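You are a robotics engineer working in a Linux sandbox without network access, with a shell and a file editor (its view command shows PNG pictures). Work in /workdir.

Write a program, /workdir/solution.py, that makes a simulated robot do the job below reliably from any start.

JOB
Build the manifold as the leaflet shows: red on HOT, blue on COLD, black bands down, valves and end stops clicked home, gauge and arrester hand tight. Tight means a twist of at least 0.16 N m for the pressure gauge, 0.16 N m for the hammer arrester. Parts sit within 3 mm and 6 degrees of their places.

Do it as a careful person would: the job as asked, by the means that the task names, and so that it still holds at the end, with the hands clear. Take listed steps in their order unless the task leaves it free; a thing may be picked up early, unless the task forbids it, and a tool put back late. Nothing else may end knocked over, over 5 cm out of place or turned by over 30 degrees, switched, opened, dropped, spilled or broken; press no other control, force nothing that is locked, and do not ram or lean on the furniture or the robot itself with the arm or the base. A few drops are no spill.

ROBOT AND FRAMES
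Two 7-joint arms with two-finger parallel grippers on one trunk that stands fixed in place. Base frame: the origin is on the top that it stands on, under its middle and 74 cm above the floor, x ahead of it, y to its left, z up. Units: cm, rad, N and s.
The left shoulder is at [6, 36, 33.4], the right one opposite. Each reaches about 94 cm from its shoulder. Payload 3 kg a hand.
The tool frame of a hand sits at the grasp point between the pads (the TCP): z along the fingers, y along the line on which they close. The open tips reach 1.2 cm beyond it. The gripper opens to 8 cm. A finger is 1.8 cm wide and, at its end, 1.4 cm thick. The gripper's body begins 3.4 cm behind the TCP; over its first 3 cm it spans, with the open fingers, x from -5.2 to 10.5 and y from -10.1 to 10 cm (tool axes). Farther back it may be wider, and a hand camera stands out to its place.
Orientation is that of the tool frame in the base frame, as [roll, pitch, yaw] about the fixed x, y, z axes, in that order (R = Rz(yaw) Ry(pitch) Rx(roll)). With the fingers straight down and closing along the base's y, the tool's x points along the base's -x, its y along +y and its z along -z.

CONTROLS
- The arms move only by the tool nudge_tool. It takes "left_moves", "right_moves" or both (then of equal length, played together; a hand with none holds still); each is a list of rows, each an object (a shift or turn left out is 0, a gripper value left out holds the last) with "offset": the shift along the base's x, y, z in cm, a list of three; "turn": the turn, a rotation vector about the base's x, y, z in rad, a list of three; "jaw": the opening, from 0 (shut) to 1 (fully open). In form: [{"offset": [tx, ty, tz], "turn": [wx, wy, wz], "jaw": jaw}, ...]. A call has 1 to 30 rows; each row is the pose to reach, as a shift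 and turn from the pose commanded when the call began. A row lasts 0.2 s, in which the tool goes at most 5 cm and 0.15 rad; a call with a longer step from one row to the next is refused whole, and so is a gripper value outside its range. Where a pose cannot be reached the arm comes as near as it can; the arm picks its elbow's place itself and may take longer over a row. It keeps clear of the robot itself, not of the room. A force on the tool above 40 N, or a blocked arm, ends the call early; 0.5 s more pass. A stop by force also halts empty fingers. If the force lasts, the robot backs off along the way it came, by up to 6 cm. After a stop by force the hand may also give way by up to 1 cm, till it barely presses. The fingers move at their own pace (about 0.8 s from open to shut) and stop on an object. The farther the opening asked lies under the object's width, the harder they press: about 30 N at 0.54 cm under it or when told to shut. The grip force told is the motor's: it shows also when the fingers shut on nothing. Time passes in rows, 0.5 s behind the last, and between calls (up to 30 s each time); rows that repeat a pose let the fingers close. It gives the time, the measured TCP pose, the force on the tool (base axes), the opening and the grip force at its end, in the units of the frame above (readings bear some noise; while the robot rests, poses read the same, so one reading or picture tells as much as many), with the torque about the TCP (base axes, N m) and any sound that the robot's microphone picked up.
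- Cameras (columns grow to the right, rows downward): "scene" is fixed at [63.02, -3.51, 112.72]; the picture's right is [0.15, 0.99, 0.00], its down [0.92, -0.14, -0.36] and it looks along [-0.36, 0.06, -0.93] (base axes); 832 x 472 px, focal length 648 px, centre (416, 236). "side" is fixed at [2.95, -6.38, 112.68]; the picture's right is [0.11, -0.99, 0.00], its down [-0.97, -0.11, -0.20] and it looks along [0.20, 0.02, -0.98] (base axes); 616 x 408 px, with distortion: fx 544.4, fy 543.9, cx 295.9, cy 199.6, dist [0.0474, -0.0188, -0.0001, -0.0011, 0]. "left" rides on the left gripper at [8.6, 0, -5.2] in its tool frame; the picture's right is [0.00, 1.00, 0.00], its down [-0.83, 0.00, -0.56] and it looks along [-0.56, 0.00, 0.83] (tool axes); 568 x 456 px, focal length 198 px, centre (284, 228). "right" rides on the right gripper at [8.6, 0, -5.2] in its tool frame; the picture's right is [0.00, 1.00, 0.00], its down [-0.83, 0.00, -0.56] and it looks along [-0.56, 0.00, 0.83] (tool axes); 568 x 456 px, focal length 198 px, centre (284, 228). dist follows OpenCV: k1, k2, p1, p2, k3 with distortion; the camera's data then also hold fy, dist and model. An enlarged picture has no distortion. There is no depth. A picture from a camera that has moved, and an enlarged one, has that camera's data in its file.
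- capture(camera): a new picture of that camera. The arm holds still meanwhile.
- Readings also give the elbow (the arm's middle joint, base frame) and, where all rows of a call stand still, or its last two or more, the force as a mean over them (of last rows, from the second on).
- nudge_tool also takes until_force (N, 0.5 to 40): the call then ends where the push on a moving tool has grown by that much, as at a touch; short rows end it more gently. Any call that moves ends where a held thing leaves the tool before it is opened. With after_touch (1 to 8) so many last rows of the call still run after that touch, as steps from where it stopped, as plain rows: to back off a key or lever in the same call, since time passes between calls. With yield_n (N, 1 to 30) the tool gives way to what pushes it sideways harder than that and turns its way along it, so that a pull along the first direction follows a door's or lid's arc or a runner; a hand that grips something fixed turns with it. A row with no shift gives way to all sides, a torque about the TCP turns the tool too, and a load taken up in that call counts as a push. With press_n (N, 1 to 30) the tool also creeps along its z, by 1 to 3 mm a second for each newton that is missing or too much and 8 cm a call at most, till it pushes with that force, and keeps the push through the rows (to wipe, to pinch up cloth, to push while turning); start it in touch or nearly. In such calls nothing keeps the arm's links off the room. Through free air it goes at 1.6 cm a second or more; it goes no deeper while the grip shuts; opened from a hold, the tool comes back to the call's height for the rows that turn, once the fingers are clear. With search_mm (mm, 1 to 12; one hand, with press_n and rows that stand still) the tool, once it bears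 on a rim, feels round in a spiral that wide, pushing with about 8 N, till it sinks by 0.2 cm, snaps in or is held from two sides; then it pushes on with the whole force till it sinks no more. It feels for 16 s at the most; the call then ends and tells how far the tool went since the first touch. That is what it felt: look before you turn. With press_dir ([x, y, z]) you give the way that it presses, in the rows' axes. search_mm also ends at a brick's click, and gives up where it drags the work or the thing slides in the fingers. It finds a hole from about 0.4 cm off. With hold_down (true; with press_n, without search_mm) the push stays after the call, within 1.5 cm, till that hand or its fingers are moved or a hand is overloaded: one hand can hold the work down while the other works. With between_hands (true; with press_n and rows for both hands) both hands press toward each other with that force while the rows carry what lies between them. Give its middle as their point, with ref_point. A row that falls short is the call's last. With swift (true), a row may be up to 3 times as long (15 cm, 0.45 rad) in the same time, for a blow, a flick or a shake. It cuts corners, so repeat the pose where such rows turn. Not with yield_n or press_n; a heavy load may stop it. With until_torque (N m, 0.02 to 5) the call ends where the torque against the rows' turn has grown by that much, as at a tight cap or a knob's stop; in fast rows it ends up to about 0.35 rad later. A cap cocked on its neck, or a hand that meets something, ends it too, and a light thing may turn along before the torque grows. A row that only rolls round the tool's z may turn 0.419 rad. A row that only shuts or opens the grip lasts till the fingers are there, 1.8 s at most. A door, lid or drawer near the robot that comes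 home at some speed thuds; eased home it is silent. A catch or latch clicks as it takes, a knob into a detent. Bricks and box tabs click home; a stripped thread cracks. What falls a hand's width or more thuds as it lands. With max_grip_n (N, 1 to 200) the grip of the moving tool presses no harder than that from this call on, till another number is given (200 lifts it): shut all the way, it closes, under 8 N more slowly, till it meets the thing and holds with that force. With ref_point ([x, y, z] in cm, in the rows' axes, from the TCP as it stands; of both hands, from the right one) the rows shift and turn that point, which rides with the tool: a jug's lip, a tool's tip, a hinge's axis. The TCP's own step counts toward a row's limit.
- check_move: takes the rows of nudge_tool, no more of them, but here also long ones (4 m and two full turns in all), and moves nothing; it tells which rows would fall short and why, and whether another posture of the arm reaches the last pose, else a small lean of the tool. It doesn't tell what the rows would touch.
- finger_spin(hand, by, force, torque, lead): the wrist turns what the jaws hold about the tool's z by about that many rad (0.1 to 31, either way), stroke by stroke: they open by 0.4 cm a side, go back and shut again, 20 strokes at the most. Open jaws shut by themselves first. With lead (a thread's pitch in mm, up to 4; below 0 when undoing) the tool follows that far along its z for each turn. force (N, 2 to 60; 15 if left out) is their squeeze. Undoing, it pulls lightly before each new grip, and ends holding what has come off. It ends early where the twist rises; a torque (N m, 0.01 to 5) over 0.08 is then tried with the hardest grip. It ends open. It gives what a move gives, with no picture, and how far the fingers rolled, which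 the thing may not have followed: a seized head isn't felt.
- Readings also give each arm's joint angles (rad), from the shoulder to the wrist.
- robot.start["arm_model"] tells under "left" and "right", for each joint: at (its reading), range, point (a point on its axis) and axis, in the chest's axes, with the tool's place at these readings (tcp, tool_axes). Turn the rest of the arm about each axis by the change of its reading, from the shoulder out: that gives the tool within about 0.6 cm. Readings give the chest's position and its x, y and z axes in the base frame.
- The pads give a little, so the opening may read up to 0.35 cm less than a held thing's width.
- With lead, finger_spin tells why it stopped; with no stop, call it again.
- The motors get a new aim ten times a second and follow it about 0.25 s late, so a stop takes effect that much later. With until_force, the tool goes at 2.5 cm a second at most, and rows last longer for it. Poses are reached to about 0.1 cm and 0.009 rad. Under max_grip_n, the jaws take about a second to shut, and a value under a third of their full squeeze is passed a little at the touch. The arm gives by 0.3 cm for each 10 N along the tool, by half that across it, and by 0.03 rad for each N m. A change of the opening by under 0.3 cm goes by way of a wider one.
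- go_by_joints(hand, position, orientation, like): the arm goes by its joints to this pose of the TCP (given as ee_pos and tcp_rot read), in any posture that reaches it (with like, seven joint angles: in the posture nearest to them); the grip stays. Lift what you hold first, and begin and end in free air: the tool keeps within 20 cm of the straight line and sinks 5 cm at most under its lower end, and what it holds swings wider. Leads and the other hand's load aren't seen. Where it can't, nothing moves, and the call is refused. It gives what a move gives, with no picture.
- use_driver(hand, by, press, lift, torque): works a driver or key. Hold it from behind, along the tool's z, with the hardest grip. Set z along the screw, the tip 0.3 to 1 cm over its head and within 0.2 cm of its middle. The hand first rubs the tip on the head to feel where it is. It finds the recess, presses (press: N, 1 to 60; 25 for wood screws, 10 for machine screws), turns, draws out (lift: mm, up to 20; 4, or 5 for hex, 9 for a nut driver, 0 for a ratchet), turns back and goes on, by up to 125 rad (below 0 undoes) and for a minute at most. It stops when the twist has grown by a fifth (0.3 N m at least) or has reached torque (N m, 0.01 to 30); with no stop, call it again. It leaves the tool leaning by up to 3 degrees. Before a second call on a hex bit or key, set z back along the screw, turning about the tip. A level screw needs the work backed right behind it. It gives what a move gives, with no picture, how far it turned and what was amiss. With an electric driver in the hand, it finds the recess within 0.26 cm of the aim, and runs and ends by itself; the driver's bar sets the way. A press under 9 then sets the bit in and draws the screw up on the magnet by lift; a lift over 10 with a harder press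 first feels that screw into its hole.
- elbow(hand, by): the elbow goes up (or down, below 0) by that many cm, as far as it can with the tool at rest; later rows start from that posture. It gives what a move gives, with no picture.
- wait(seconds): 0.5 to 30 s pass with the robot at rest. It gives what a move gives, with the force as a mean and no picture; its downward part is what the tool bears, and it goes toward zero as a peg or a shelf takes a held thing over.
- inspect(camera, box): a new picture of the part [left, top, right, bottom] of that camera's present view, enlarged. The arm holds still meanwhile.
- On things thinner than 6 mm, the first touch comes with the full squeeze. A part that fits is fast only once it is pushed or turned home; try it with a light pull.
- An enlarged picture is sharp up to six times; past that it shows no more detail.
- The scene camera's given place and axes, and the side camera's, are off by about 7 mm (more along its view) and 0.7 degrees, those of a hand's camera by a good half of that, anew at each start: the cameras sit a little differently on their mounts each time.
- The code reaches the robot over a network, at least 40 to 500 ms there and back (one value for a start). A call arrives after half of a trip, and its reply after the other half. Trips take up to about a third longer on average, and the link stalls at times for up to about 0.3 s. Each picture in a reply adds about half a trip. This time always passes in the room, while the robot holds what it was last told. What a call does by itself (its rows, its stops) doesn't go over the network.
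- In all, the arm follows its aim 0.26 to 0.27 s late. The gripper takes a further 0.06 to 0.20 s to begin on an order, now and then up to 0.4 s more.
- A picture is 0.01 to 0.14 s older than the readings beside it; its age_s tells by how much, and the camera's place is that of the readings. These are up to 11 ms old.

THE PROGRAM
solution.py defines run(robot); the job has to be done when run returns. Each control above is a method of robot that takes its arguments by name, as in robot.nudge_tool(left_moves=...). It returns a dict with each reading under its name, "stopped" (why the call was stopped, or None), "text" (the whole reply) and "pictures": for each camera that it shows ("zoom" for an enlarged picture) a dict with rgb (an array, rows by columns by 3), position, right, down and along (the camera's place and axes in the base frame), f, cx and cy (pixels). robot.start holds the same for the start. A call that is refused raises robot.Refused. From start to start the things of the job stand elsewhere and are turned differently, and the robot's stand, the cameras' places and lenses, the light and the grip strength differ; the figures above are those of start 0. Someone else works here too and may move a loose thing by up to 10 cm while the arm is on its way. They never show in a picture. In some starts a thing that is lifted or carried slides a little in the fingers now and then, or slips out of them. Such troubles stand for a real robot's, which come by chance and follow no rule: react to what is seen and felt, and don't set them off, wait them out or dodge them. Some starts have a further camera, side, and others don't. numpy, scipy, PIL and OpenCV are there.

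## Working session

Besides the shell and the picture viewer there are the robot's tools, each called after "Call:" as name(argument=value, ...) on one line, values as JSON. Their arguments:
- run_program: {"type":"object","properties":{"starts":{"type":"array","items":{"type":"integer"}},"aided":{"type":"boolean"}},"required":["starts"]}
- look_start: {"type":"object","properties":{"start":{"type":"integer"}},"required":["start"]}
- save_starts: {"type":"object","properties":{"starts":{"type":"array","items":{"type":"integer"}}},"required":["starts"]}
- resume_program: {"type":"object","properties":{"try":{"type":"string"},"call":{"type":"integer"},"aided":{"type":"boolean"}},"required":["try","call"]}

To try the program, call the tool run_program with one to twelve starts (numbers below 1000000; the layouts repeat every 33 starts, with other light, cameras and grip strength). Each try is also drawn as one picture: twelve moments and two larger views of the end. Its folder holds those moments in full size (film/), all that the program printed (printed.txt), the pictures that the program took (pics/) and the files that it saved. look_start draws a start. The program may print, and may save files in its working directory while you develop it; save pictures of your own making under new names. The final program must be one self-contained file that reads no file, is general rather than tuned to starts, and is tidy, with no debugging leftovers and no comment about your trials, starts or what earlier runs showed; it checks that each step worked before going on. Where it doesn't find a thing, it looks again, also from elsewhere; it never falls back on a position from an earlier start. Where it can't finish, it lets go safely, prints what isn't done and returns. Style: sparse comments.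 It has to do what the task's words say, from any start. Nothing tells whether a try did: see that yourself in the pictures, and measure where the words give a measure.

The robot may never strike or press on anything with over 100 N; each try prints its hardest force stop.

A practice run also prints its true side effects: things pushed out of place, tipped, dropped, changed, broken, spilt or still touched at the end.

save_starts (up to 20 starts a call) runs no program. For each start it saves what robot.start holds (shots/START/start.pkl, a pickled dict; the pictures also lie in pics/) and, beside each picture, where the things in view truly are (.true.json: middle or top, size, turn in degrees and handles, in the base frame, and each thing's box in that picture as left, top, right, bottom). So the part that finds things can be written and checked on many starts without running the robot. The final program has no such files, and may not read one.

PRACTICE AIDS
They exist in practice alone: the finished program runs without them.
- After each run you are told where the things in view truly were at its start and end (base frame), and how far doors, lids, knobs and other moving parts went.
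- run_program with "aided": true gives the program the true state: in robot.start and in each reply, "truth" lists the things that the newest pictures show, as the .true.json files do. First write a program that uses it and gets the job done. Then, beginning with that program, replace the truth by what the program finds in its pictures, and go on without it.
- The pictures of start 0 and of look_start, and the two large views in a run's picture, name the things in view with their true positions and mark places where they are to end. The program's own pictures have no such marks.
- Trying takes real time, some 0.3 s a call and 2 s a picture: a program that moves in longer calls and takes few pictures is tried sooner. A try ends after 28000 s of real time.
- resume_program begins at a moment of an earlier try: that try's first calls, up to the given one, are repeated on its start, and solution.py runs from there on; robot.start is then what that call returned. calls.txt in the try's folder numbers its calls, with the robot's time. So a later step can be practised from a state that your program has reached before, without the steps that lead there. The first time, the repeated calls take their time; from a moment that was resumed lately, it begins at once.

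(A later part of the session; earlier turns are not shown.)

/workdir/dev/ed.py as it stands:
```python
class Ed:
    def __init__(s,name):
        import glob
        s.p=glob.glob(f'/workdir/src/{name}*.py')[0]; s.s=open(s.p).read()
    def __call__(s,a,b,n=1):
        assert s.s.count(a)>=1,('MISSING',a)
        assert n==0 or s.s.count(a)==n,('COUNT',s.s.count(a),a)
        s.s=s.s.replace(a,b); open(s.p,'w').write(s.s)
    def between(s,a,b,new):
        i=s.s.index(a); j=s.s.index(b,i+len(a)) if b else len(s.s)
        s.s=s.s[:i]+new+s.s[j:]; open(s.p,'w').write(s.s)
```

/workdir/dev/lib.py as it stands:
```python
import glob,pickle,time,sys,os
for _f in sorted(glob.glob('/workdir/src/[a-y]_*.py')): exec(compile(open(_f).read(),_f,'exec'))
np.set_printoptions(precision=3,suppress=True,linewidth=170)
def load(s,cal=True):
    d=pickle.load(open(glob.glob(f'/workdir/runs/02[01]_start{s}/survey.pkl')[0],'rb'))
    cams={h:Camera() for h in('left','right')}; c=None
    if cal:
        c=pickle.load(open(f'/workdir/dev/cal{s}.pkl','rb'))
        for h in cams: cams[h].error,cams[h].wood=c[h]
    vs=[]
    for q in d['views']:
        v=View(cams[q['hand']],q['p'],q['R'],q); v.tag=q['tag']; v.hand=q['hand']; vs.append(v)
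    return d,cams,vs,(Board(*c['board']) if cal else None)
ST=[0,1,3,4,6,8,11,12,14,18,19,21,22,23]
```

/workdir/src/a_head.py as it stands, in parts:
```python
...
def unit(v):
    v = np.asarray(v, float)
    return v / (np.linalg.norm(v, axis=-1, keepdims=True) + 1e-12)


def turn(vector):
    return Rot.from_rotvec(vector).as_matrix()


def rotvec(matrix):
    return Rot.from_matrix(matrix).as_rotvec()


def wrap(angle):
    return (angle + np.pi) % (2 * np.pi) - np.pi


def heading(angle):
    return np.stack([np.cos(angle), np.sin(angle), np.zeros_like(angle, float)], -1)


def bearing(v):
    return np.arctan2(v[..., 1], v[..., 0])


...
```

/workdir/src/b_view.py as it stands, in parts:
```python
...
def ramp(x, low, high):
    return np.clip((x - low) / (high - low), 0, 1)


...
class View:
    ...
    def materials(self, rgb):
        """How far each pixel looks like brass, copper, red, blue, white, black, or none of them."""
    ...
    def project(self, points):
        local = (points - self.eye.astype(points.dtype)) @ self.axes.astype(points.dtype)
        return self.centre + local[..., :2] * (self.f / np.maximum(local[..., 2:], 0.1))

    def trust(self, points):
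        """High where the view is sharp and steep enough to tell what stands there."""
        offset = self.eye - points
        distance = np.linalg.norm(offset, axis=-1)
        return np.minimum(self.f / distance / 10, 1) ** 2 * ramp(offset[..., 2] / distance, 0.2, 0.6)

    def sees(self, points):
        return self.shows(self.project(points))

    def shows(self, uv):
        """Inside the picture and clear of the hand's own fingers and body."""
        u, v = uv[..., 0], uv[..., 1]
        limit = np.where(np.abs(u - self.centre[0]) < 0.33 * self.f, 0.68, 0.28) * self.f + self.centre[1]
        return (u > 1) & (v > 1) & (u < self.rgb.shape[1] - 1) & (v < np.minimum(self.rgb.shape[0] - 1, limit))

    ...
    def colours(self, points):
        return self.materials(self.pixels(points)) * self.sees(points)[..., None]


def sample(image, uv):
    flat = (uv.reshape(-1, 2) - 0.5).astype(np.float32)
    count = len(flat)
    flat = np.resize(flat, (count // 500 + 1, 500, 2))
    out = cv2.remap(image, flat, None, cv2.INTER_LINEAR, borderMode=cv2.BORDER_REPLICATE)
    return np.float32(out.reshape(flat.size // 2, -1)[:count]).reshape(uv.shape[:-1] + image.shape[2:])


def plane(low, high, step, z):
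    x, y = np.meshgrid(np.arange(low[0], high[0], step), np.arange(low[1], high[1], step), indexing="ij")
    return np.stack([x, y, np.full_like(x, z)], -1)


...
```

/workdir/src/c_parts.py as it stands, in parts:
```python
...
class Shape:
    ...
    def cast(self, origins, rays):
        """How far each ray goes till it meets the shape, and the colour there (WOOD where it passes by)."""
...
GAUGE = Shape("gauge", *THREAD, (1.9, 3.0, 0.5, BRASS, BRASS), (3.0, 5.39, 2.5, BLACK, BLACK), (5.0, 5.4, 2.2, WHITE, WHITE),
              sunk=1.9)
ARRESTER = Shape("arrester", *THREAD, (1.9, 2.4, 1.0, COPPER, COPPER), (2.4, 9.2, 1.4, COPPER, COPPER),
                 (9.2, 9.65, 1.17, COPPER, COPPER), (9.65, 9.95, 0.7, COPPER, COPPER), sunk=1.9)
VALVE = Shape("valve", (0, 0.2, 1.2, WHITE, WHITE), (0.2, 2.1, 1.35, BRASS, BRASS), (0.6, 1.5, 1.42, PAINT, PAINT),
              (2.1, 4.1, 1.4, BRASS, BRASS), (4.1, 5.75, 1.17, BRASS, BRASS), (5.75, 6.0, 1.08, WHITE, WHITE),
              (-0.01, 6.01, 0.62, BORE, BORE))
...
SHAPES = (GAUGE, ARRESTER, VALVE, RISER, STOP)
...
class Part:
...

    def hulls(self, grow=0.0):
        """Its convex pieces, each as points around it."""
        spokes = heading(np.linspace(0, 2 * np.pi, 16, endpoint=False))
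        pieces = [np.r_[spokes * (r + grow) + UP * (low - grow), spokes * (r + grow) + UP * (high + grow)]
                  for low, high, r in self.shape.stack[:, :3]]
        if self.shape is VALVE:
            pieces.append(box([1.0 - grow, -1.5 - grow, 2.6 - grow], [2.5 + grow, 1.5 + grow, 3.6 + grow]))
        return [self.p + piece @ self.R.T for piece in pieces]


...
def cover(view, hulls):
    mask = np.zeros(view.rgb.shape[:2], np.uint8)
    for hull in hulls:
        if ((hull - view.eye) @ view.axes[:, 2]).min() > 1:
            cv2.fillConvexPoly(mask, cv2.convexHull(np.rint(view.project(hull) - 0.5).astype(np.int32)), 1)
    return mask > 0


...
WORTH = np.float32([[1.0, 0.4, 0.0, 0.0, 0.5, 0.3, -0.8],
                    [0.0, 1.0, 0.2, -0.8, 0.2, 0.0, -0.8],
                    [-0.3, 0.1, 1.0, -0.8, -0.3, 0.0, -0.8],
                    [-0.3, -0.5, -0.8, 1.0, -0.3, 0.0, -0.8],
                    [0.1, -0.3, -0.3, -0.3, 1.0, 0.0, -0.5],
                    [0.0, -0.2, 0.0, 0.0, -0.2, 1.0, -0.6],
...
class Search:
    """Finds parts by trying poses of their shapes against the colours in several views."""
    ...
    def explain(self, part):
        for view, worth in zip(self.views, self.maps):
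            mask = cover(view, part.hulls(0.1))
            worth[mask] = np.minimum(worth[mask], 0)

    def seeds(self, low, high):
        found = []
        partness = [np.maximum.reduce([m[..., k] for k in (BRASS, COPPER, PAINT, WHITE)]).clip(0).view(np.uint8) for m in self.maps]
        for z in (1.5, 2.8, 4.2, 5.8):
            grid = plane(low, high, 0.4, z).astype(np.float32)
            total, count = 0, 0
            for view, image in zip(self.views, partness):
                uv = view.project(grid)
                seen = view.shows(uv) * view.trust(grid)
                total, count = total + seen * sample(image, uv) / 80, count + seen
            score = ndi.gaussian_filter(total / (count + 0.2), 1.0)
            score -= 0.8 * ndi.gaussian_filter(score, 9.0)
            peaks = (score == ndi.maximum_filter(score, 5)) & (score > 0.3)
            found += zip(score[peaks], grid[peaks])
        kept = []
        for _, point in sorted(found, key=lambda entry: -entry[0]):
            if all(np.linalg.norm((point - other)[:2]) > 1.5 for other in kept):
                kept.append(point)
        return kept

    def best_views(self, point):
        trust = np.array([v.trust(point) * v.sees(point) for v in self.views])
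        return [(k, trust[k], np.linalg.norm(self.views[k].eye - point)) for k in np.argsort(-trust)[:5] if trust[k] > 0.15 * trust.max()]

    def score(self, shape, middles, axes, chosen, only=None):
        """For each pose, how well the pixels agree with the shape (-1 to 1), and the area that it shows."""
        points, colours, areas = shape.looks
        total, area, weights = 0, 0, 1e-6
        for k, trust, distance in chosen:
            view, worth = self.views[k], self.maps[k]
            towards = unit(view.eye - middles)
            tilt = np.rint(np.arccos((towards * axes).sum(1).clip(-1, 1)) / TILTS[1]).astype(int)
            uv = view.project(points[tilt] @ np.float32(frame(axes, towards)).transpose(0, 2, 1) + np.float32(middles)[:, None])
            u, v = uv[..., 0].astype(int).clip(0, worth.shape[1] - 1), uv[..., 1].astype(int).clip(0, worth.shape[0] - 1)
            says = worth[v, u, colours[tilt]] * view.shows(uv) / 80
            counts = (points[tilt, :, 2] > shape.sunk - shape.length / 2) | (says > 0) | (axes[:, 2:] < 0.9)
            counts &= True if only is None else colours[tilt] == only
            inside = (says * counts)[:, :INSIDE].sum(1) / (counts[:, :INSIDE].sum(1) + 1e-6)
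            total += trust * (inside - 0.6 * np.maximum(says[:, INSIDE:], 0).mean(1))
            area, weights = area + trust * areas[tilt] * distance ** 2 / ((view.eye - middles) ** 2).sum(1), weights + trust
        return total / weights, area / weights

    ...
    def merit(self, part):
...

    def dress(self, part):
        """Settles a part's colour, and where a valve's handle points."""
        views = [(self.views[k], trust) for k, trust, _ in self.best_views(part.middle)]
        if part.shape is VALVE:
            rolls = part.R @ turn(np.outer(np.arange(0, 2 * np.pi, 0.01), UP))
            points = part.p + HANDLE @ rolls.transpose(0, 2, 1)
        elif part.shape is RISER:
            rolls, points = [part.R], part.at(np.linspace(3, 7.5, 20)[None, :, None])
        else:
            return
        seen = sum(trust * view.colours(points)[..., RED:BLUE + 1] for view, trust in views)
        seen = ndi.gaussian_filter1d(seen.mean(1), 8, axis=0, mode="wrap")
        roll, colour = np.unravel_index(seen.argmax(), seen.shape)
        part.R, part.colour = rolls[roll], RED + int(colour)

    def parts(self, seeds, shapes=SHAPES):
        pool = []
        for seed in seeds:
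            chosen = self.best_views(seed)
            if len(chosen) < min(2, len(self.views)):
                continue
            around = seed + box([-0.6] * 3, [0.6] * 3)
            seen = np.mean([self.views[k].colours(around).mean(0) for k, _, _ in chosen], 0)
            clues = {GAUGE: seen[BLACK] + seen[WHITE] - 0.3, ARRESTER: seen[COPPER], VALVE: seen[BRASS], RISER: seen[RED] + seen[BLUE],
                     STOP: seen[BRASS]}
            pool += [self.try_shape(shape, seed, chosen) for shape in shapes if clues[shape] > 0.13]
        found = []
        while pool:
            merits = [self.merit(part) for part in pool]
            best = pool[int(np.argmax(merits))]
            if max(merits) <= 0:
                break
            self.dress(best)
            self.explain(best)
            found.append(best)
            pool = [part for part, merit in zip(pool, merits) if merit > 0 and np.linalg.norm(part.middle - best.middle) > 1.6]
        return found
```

View /workdir/v/a.png

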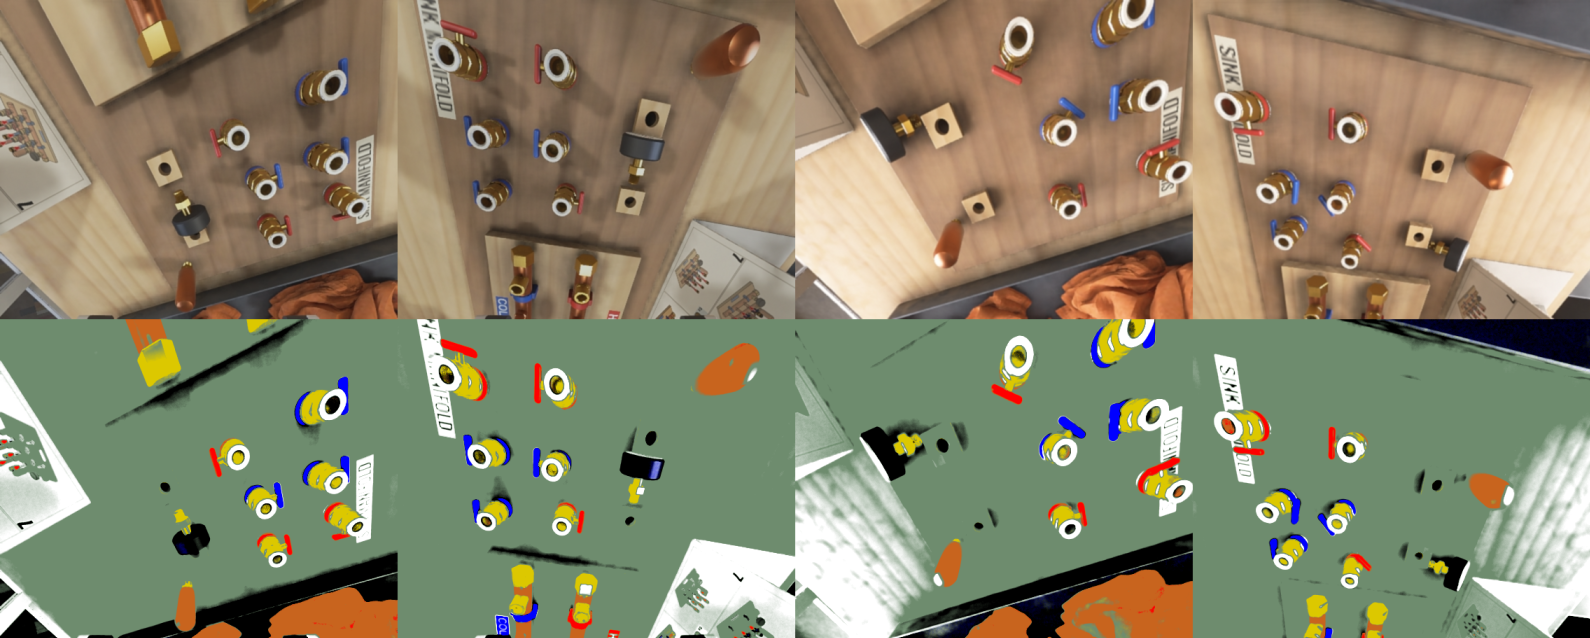

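```bash
cd /workdir
python3 - <<'E'
exec(open('/workdir/dev/ed.py').read())
e=Ed('c_')
e("for k in (BRASS, COPPER, PAINT, WHITE)]).clip(0)","for k in (BRASS, COPPER, PAINT, WHITE, BLACK)]).clip(0)")
e("""        telling = {VALVE: [WHITE], GAUGE: [BLACK, WHITE if part.R[2, 2] > -0.5 else BRASS]}.get(part.shape, [])
        if part.match < 0.28 or any(self.score(*pose, only=colour)[0][0] < 0.1 for colour in telling):
""","""        telling = {VALVE: WHITE if part.upright else PAINT, GAUGE: WHITE if part.upright else BRASS}.get(part.shape)
        if part.match < 0.28 or self.score(*pose, only=telling)[0][0] < 0.1:
""")
e("""def spread(mask, count):""","""    @cached_property
    def rims(self):
        \"\"\"Points along every circle on the shape, and the circles' directions there.\"\"\"
        circles = {(z, r) for z in self.stack[:, :2].ravel() for low, high, r in self.stack[:, :3] if low <= z <= high}
        spokes = [(z, r, heading(np.linspace(0, 2 * np.pi, int(36 * r), endpoint=False))) for z, r in sorted(circles)]
        return np.concatenate([out * r + UP * z for z, r, out in spokes]), np.cross(UP, np.concatenate([out for _, _, out in spokes]))

    def outline(self, eye):
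        \"\"\"The edges seen from the eye: points, directions across them, and the colours before and behind.\"\"\"
        points, along = ([a] for a in self.rims)
        for low, high, r in self.stack[:, :3]:
            for side in (-1, 1):
                out = heading(bearing(eye) + side * np.arccos(min(1, r / np.hypot(*eye[:2]))))
                points.append(out * r + np.outer(np.arange(low + 0.1, high, 0.17), UP))
                along.append(np.tile(UP, (len(points[-1]), 1)))
        points, along = np.concatenate(points), np.concatenate(along)
        across = unit(np.cross(points - eye, along))
        (near, before), (far, behind) = (self.cast(eye, points + shift * across - eye) for shift in (-0.015, 0.015))
        shown = (before != behind) & (np.abs(np.minimum(near, far) - 1) * np.linalg.norm(eye) < 0.3)
        return points[shown], across[shown], before[shown], behind[shown]


def spread(mask, count):""")
e("np.array(colours), np.array(areas)\n\n\n    @cached","np.array(colours), np.array(areas)\n\n    @cached")
e("""                    [0.6, 0.3, 0.0, 0.0, 0.0, 1.0, -0.3]])""","""                    [0.6, 0.3, 0.0, 0.0, 0.0, 1.0, -0.3],
                    [-0.5, -0.5, -0.5, -0.5, 0.0, 0.0, 1.0]])""")
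e("view.materials(rows) @ WORTH.T * 80","view.materials(rows) @ WORTH[:WOOD].T * 80")
E
cat >> src/c_parts.py <<'E'
def edge_offsets(part, view, reach, hidden):
    """For points on the part's outline: the direction across it, and how far off the picture shows that edge."""
    points, across, before, behind = part.shape.outline((view.eye - part.p) @ part.R)
    points, across = part.p + points @ part.R.T, across @ part.R.T
    pixel = np.linalg.norm(view.eye - part.middle) / view.f
    step, span = 0.5 * pixel, int(max(4, 0.2 / pixel))
    offsets = step * np.arange(-int(reach / step) - span - 2, int(reach / step) + span + 3)
    uv = view.project(points[:, None] + across[:, None] * offsets[:, None])
    clear = view.shows(uv).all(1) & (sample(hidden, uv).max(1) == 0)
    pixels = sample(view.rgb, uv)
    says = np.cumsum(np.einsum("nsk,nk->ns", view.materials(pixels), WORTH[behind] - WORTH[before]), 1)
    change = (says[:, 2 * span:] - 2 * says[:, span:-span] + says[:, :-2 * span]) / span
    slope = np.linalg.norm(np.diff(ndi.gaussian_filter1d(np.sqrt(pixels + 12), 1.5, axis=1), axis=1), axis=-1)[:, span:1 - span]
    middles = offsets[span:-span] + step / 2
    peak = (slope * ramp(change, 0.2, 1.5) * (1.5 - np.abs(middles) / (reach + pixel))).argmax(1)
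    rows, near = np.arange(len(peak)), np.abs(np.arange(len(middles)) - peak[:, None]) <= 3
    weight = np.maximum(slope - 0.5 * slope[rows, peak, None], 1e-9) * near
    found = weight @ middles / weight.sum(1)
    return points[clear], across[clear], found[clear], (ramp(change[rows, peak], 0.3, 1.0) / (0.02 + 0.4 * pixel))[clear]


def refine(part, views, others=(), give=(1, 1, 1, 0.1, 0.1, 0.1), axes=np.eye(3), reach=0.4):
    """Fits the pose to the edges in the views; give is how far it may shift along and turn about the axes.
    Returns the fitted part, whose match is the share of its outline that was found."""
    guess, fit = part, replace(part)
    views = [view for view in views if view.sees(part.middle)]
    hidden = [cover(view, [hull for hull in others if not behind_part(hull, part, view)]).view(np.uint8) for view in views]
    prior = np.kron(np.eye(2), axes.T) / np.array(give)[:, None]
    fit.match = 0.0
    for wide in np.geomspace(reach, 0.1, 5) if views else ():
        points, across, found, sure = map(np.concatenate, zip(*(edge_offsets(fit, v, wide, h) for v, h in zip(views, hidden))))
        if (sure > 0).sum() < 12:
            return replace(guess, match=0.0)
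        rows = np.c_[across, np.cross(points - fit.middle, across)]
        drift, step = np.r_[fit.middle - guess.middle, rotvec(fit.R @ guess.R.T)], np.zeros(6)
        for scale in (0.7 * wide, 0.4 * wide, 0.25 * wide, 0.25 * wide):
            weight = 0.1 * sure ** 2 / (1 + ((rows @ step - found) / scale) ** 2)
            step = np.linalg.solve(rows.T * weight @ rows + prior.T @ prior, rows.T @ (weight * found) - prior.T @ prior @ drift)
        middle, fit.R = fit.middle + step[:3], turn(step[3:]) @ fit.R
        fit.p = middle - fit.R[:, 2] * fit.shape.length / 2
        fit.match = np.mean((sure > 0) & (np.abs(rows @ step - found) < 0.1))
    return fit


def behind_part(hull, part, view):
    return np.linalg.norm(hull - view.eye, axis=1).min() > np.linalg.norm(part.middle - view.eye) + part.shape.length / 3


E
cat > dev/t_ref.py <<'E'
exec(open('dev/lib.py').read())
res={}
for s in [int(a) for a in sys.argv[1:]] or ST:
    d,cams,vs,b=load(s); t=time.time()
    S=Search(vs,b.hulls()); sd=S.seeds((2,-47),(64,b.p[1]+49)); sd=[p for p in sd if not(p[0]-b.p[0]>19.4 and -16<p[1]-b.p[1]<27) and np.hypot(p[0]-6,abs(p[1])-36)>8.5 and np.hypot(p[0],p[1])>7]
    ps=S.parts(sd); t1=time.time()
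    fs=[refine(p,[vs[k] for k,_,_ in S.best_views(p.middle)],[h for q in ps if q is not p for h in q.hulls()],give=(1,1,1,.01,.01,.01) if p.upright else (1,1,1,.2,.2,.2)) for p in ps]
    print(s,'%.1f %.1f'%(t1-t,time.time()-t1),[sum(p.shape is sh for p in ps) for sh in SHAPES],end=' ')
    for p,f in zip(ps,fs):
        if p.shape in(GAUGE,ARRESTER) or f.match<.5 or not p.upright: print('|',p.shape.name[:3],f.p.round(1),'' if p.upright else f.R[:,2].round(2),'%.2f %.2f'%(p.match,f.match),end='')
    print()
    for tr in d['truth']:
        c=np.array(tr['centre'],float)
        if 'valve' in tr['name']: c-=0.5*heading(np.radians(tr['yaw']-90))
        f=min(fs,key=lambda p:np.linalg.norm(p.middle-c)); res.setdefault(f.shape.name,[]).append(np.r_[f.middle-c,f.match])
    pickle.dump([(f.shape.name,f.p,f.R,f.colour,f.match) for f in fs],open(f'dev/parts{s}.pkl','wb'))
for k,v in res.items(): v=np.array(v); print(k,v.mean(0),v.std(0),abs(v[:,:3]).max(0),v[:,3].min())
E
time python3 dev/t_ref.py
```

```text
0 8.3 1.4 [4, 1, 6, 6, 6] | gau [47.9 28.4  0.9]  0.76 0.79| gau [  9.  -30.9   2.2]  0.50 0.05| gau [26.  48.5  3.2] [ 0.67  0.67 -0.3 ] 0.47 0.16| gau [22.8 49.8  6.8] [ 0.03  0.21 -0.98] 0.38 0.15| arr [50.1 38.5  0.8]  0.48 0.54
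1 9.2 1.6 [3, 1, 6, 7, 6] | gau [42.8 22.8  0.9]  0.58 0.69| gau [  9.2 -30.9   2.6]  0.50 0.06| gau [27.6 51.3  6. ] [-0.03  0.04 -1.  ] 0.40 0.13| arr [45.7 37.8  0.8]  0.46 0.49| ris [ 46.4 -44.    2.5] [ 0.01 -1.   -0.04] 0.35 0.42
3 7.6 1.6 [4, 1, 6, 6, 6] | gau [  6.1 -30.6   1.7]  0.44 0.07| gau [ 7.2 30.1 -0.5]  0.43 0.08| arr [50.7 42.3  0.6]  0.62 0.53| gau [46.5 29.4  3.3] [-0.02  1.   -0.  ] 0.36 0.58| gau [62.8 -2.4  1. ] [-0.93 -0.06  0.37] 0.30 0.18| end [ 20.7 -32.3   1.2] [-1.   -0.02  0.05] 0.47 0.65
4 8.8 1.9 [2, 1, 6, 8, 6] | gau [51.  27.3  0.9]  0.80 0.79| arr [52.4 37.7  0.8]  0.61 0.60| gau [  6.6 -30.8   2.3]  0.44 0.08| end [ 17.2 -23.2   1. ] [ 1.   -0.01  0.02] 0.53 0.79| ris [ 1.3 12.9  3.5]  0.33 0.16| ris [ 48.2 -44.1   1.4] [-0.   -1.    0.02] 0.35 0.43
6 7.3 1.8 [4, 1, 6, 6, 6] | gau [41.9 26.5  1.2]  0.66 0.63| gau [  8.1 -30.6   1.1]  0.49 0.06| gau [25.2 50.9  6.2] [-0.02  0.07 -1.  ] 0.39 0.13| arr [47.3 38.2  0.7]  0.45 0.50| gau [57.6  9.3  2.1] [-0.98  0.1   0.19] 0.31 0.15| end [ 15.1 -17.4   1.2] [-1.    0.07 -0.04] 0.55 0.65
8 10.2 2.1 [3, 1, 5, 8, 6] | gau [43.3 25.8  0.9]  0.78 0.79| gau [27.9 49.7  5. ] [-0.94  0.18 -0.28] 0.55 0.20| gau [  9.6 -31.2   3.3]  0.49 0.05| arr [47.  36.6  1.2]  0.54 0.52| ris [ 1.5 12.7  3.3]  0.43 0.09| ris [ 47.9 -43.8   3. ] [-0.02 -0.99  0.1 ] 0.36 0.42
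11 7.9 1.7 [3, 1, 6, 6, 6] | gau [44.5 30.1  1. ]  0.77 0.81| gau [  3.  -29.5   3.7] [ 0.84 -0.25  0.49] 0.46 0.04| gau [26.2 51.   6.2] [-0.01  0.06 -1.  ] 0.44 0.10| arr [46.8 39.9  0.9]  0.50 0.59
12 11.1 1.6 [1, 1, 5, 7, 6] | gau [49.1 19.9  1.8] [0.93 0.03 0.36] 0.58 0.49| arr [51.3 33.   0.8]  0.51 0.57| ris [1.8 7.  3.7]  0.46 0.08
14 6.8 1.7 [3, 1, 6, 6, 6] | gau [42.4 25.   0.9]  0.76 0.76| gau [ 10.5 -30.7   2.5]  0.48 0.12| gau [31.4 50.9  6.1] [ 0.01  0.09 -1.  ] 0.43 0.08| arr [47.  36.6  1.2]  0.48 0.54
18 8.6 1.3 [2, 1, 6, 6, 6] | gau [46.5 29.1  0.9]  0.72 0.77| arr [51.2 38.2  1.5] [ 1.   -0.04 -0.03] 0.68 0.79| gau [  7.5 -31.1   3.4]  0.43 0.07
19 6.6 1.9 [2, 1, 6, 6, 6] | gau [42.7 22.7  0.9]  0.80 0.73| gau [25.8 48.3  4.1] [ 0.62  0.6  -0.5 ] 0.44 0.14| arr [42.  36.6  1.1]  0.58 0.65
21 7.4 1.3 [2, 1, 6, 6, 6] | gau [51.8 22.5  0.8]  0.72 0.64| arr [57.5 30.6 -0.1]  0.65 0.71| gau [  9.1 -30.8   2.3]  0.50 0.06| ris [ 50.  -39.4   0.6]  0.49 0.49| ris [ 42.5 -39.4   0.5]  0.57 0.48
22 9.7 1.8 [6, 1, 6, 7, 6] | gau [42.  26.5  1.3]  0.80 0.79| gau [ 2.  -0.1  4.7] [ 1.   -0.08  0.03] 0.51 0.15| gau [52.5 32.2  3.2]  0.40 0.03| gau [54.8 37.6  0.4]  0.40 0.01| gau [55.7 28.3  3.2]  0.38 0.03| gau [22.1 50.9  6. ] [-0.01  0.11 -0.99] 0.38 0.16| arr [44.7 36.2  0.7]  0.50 0.60| end [ 14.7 -16.9   1.1] [-1.   -0.06 -0.02] 0.62 0.58| ris [ 46.7 -52.1   1.6] [ 0.02  0.99 -0.11] 0.29 0.39
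23 8.0 1.5 [1, 1, 5, 7, 6] | gau [51.9 25.   0.8]  0.78 0.73| arr [53.2 34.8  0.7]  0.56 0.64| ris [2.1 7.2 3.8]  0.38 0.02
riser [ 0.024  0.016 -0.333  0.665] [0.027 0.03  0.074 0.065] [0.093 0.114 0.646] 0.47797716150081565
valve [-0.016 -0.102 -0.056  0.764] [0.166 1.528 0.077 0.043] [1.21  9.22  0.176] 0.663924794359577
end stop [-0.014  0.018 -0.101  0.784] [0.067 0.043 0.148 0.088] [0.394 0.12  0.599] 0.5347222222222222
real	2m25.055s
user	2m10.051s
sys	0m12.038s
```

```bash
cd /workdir; python3 - <<'E'
exec(open('/workdir/dev/ed.py').read())
e=Ed('c_')
e.between("    def seeds(self, low, high):","    def best_views",'''    def seeds(self, low, high):
        """Places that look like metal or paint, or like the gauge, from all sides."""
        found = []
        images = [np.dstack([m[..., [BRASS, COPPER, PAINT]].max(-1), m[..., [WHITE, BLACK]].max(-1)]).clip(0).view(np.uint8)
                  for m in self.maps]
        for z in (1.5, 2.8, 4.2, 5.8):
            grid = plane(low, high, 0.4, z).astype(np.float32)
            total, count = 0, 0.2
            for view, image in zip(self.views, images):
                uv = view.project(grid)
                seen = (view.shows(uv) * view.trust(grid))[..., None]
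                total, count = total + seen * sample(image, uv) / 80, count + seen
            for score, blur in zip(np.moveaxis(total / count, -1, 0), (1.0, 2.5)):
                score = ndi.gaussian_filter(score, blur) - 0.8 * ndi.gaussian_filter(score, 9.0)
                peaks = (score == ndi.maximum_filter(score, 5)) & (score > 0.3)
                found += zip(score[peaks] / blur, grid[peaks])
        kept = []
        for _, point in sorted(found, key=lambda entry: -entry[0]):
            if all(np.linalg.norm((point - other)[:2]) > 1.5 for other in kept):
                kept.append(point)
        return kept

''')
e.between("        found = []\n        while pool:","def edge_offsets",'''        found = []
        while pool:
            merits = [self.merit(part) for part in pool]
            best = pool[int(np.argmax(merits))]
            pool = [part for part, merit in zip(pool, merits) if merit > 0 and part is not best]
            if max(merits) <= 0:
                break
            best = settle(best, [self.views[k] for k, _, _ in self.best_views(best.middle)], all_hulls(found))
            if best.match > 0.45:
                self.explain(best)
                found.append(best)
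                pool = [part for part in pool if np.linalg.norm(part.middle - best.middle) > 1.6]
        return found


def all_hulls(parts, grow=0.0):
    return [hull for part in parts for hull in part.hulls(grow)]


def settle(guess, views, others, rise=1.0):
    """Fits a resting part to the views, with its colour, its right end up and its handle."""
    tilt = 0.01 if guess.upright else 0.2
    fits = [refine(pose, views, others, (1, 1, rise, tilt, tilt, tilt)) for pose in [guess, guess.reversed()][:2 - guess.upright]]
    return dress(max(fits, key=lambda fit: fit.match), views)


def dress(part, views):
    """Settles a part's colour, and where a valve's handle points."""
    if part.shape is VALVE:
        rolls = part.R @ turn(np.outer(np.arange(0, 2 * np.pi, 0.01), UP))
        points = part.p + HANDLE @ rolls.transpose(0, 2, 1)
    elif part.shape is RISER:
        rolls, points = [part.R], part.at(np.linspace(3, 7.5, 20)[None, :, None])
    else:
        return part
    seen = sum(view.trust(part.middle) * view.colours(points)[..., RED:BLUE + 1] for view in views)
    seen = ndi.gaussian_filter1d(seen.mean(1), 8, axis=0, mode="wrap")
    roll, colour = np.unravel_index(seen.argmax(), seen.shape)
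    return replace(part, R=rolls[roll], colour=RED + int(colour))


''')
e.between("    def dress(self, part):","    def parts(self","")
e('''    def hulls(self, grow=0.0):
        """Its convex''','''    def reversed(self):
        return replace(self, p=self.at(self.shape.length), R=self.R * [1, -1, -1])

    def hulls(self, grow=0.0):
        """Its convex''')
e("""    points, across = part.p + points @ part.R.T, across @ part.R.T
""","""    bare = points[:, 2] > (part.shape.sunk + 0.3 if part.upright and part.p[2] < 2 else -1)
    points, across = part.p + points @ part.R.T, across @ part.R.T
""")
e("clear = view.shows(uv).all(1) &","clear = bare & view.shows(uv).all(1) &")
e("GAUGE: seen[BLACK] + seen[WHITE] - 0.3","GAUGE: seen[BLACK] + seen[WHITE] - 0.4")
E
cat > dev/t_ref.py <<'E'
exec(open('dev/lib.py').read())
res={}
for s in [int(a) for a in sys.argv[1:]] or ST:
    d,cams,vs,b=load(s); t=time.time()
    S=Search(vs,b.hulls()); sd=S.seeds((2,-47),(64,b.p[1]+49)); sd=[p for p in sd if not(p[0]-b.p[0]>19.4 and -16<p[1]-b.p[1]<27) and np.hypot(p[0]-6,abs(p[1])-36)>8.5 and np.hypot(p[0],p[1])>7]
    fs=S.parts(sd); t1=time.time()
    print(s,len(sd),'%.1f'%(t1-t),[sum(p.shape is sh for p in fs) for sh in SHAPES],end=' ')
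    for f in fs:
        if f.match<.55 or not f.upright: print('|',f.shape.name[:3],f.p.round(1),'' if f.upright else f.R[:,2].round(2),'%.2f'%(f.match),end='')
    print()
    for tr in d['truth']:
        c=np.array(tr['centre'],float)
        if 'valve' in tr['name']: c-=0.5*heading(np.radians(tr['yaw']-90))
        f=min(fs,key=lambda p:np.linalg.norm(p.middle-c)); dy=np.degrees(wrap(bearing(f.R[:,0])-np.radians(tr['yaw']-90))) if f.shape is VALVE else 0
        if np.linalg.norm(f.middle-c)>1 or {RED:'red',BLUE:'blue',None:''}[f.colour] not in tr['name']: print('  MISS',tr['name'],c); continue
        res.setdefault(f.shape.name,[]).append(np.r_[f.middle-c,dy,f.match])
    pickle.dump([(f.shape.name,f.p,f.R,f.colour,f.match) for f in fs],open(f'dev/parts{s}.pkl','wb'))
for k,v in res.items(): v=np.array(v); print(k,v.mean(0),v.std(0),abs(v[:,:4]).max(0),v[:,4].min())
E
(python3 dev/t_ref.py 0 1 3 4 6 8 11 > /tmp/a.txt &  python3 dev/t_ref.py 12 14 18 19 21 22 23 > /tmp/b.txt; wait); cat /tmp/a.txt /tmp/b.txt
```

```text
0 39 10.4 [1, 0, 6, 6, 6] 
1 41 8.6 [1, 0, 6, 6, 6] 
3 41 9.5 [1, 1, 6, 7, 6] | gau [46.5 29.4  3.2] [-0.02  1.    0.01] 0.60| ris [ 10.8 -46.8   2.1] [ 0.01 -1.    0.02] 0.73| end [ 18.3 -32.4   0.9] [1.   0.04 0.  ] 0.74
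4 42 8.6 [1, 1, 6, 8, 6] | ris [ 11.4 -46.3   3.3] [ 0.03 -1.    0.04] 0.74| end [ 17.2 -23.2   1. ] [ 1.   -0.01  0.01] 0.79| ris [ 47.7 -51.3   4. ] [ 0.05  0.97 -0.23] 0.47
6 45 7.9 [1, 1, 6, 6, 6] | arr [47.1 38.1  0.7]  0.53| end [ 12.7 -17.3   1.1] [ 1.   -0.04  0.02] 0.75
8 41 9.0 [1, 1, 6, 7, 6] | ris [ 10.1 -46.3   1.4] [ 0.03 -1.    0.06] 0.72| arr [46.9 36.5  1.2]  0.53
11 39 7.1 [1, 1, 6, 6, 6] | end [ 41.2 -22.6   1.3] [-0.2   0.84  0.5 ] 0.49
riser [ 0.021  0.025 -0.357  0.     0.854] [0.026 0.023 0.069 0.    0.057] [0.073 0.074 0.588 0.   ] 0.6968503937007874
valve [ 0.004  0.007 -0.066  0.101  0.773] [0.025 0.021 0.062 0.761 0.04 ] [0.069 0.055 0.176 1.828] 0.6678921568627451
end stop [-0.015  0.034 -0.204  0.     0.844] [0.04  0.082 0.09  0.    0.11 ] [0.103 0.414 0.423 0.   ] 0.4864864864864865
12 37 10.6 [1, 1, 6, 6, 6] | gau [48.9 20.   2. ] [0.95 0.02 0.32] 0.46| arr [51.3 32.9  0.8]  0.52| end [ 38.  -33.3   2.5] [0.72 0.65 0.26] 0.51
14 45 8.4 [1, 1, 6, 8, 6] | ris [ 10.2 -47.2   1. ] [ 0.08 -0.99  0.15] 0.71| arr [47.  36.5  1.2]  0.54| ris [ 47.9 -55.4   3.5] [ 0.    1.   -0.02] 0.56
18 49 7.7 [1, 1, 6, 6, 6] | arr [51.2 38.2  1.5] [ 1.   -0.04 -0.04] 0.78| end [ 13.  -21.7   1.2] [ 1.    0.04 -0.08] 0.67
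19 43 7.9 [1, 1, 6, 6, 6] 
21 41 8.0 [1, 1, 6, 6, 6] 
22 52 10.3 [1, 1, 6, 8, 6] | ris [  9.5 -55.1   2.2] [-0.13  0.97 -0.22] 0.73| end [ 12.2 -17.    1.1] [ 1.    0.05 -0.  ] 0.73| ris [ 46.3 -54.4   3.6] [ 0.01  1.   -0.06] 0.47
23 38 7.1 [1, 1, 6, 6, 6] 
riser [ 0.025  0.008 -0.35   0.     0.837] [0.03  0.037 0.078 0.    0.07 ] [0.095 0.115 0.651 0.   ] 0.6640826873385013
valve [ 0.019  0.027 -0.087 -0.083  0.753] [0.034 0.024 0.074 0.902 0.048] [0.118 0.094 0.189 2.401] 0.6172839506172839
end stop [-0.001  0.03  -0.197  0.     0.883] [0.048 0.045 0.117 0.    0.07 ] [0.13  0.196 0.493 0.   ] 0.6682242990654206
```

```bash
cd /workdir; python3 - <<'E'
exec(open('dev/lib.py').read())
out=[]
for s in [0,3,12,19,21,23]:
    d,cams,vs,b=load(s)
    g=b.at(plane((-20,-46),(24,54),0.125,2.8-9.88))
    ims=[];ws=[]
    for v in vs:
        w=v.sees(g)*v.trust(g)**3
        ims.append(v.pixels(g)/v.light*130*w[...,None]); ws.append(w)
    im=(sum(ims)/(sum(ws)[...,None]+1e-6)).clip(0,255).astype(np.uint8)
    for x in range(-20,24,10): im[int((x+20)*8),::4]=(0,255,0)
    for y in range(-40,54,10): im[::4,int((y+46)*8)]=(0,255,0)
    out.append(im)
cv2.imwrite('v/a.png',np.vstack([np.hstack(out[i:i+2]) for i in (0,2,4)])[:,:,::-1])
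E
```

```text
(no output)
```

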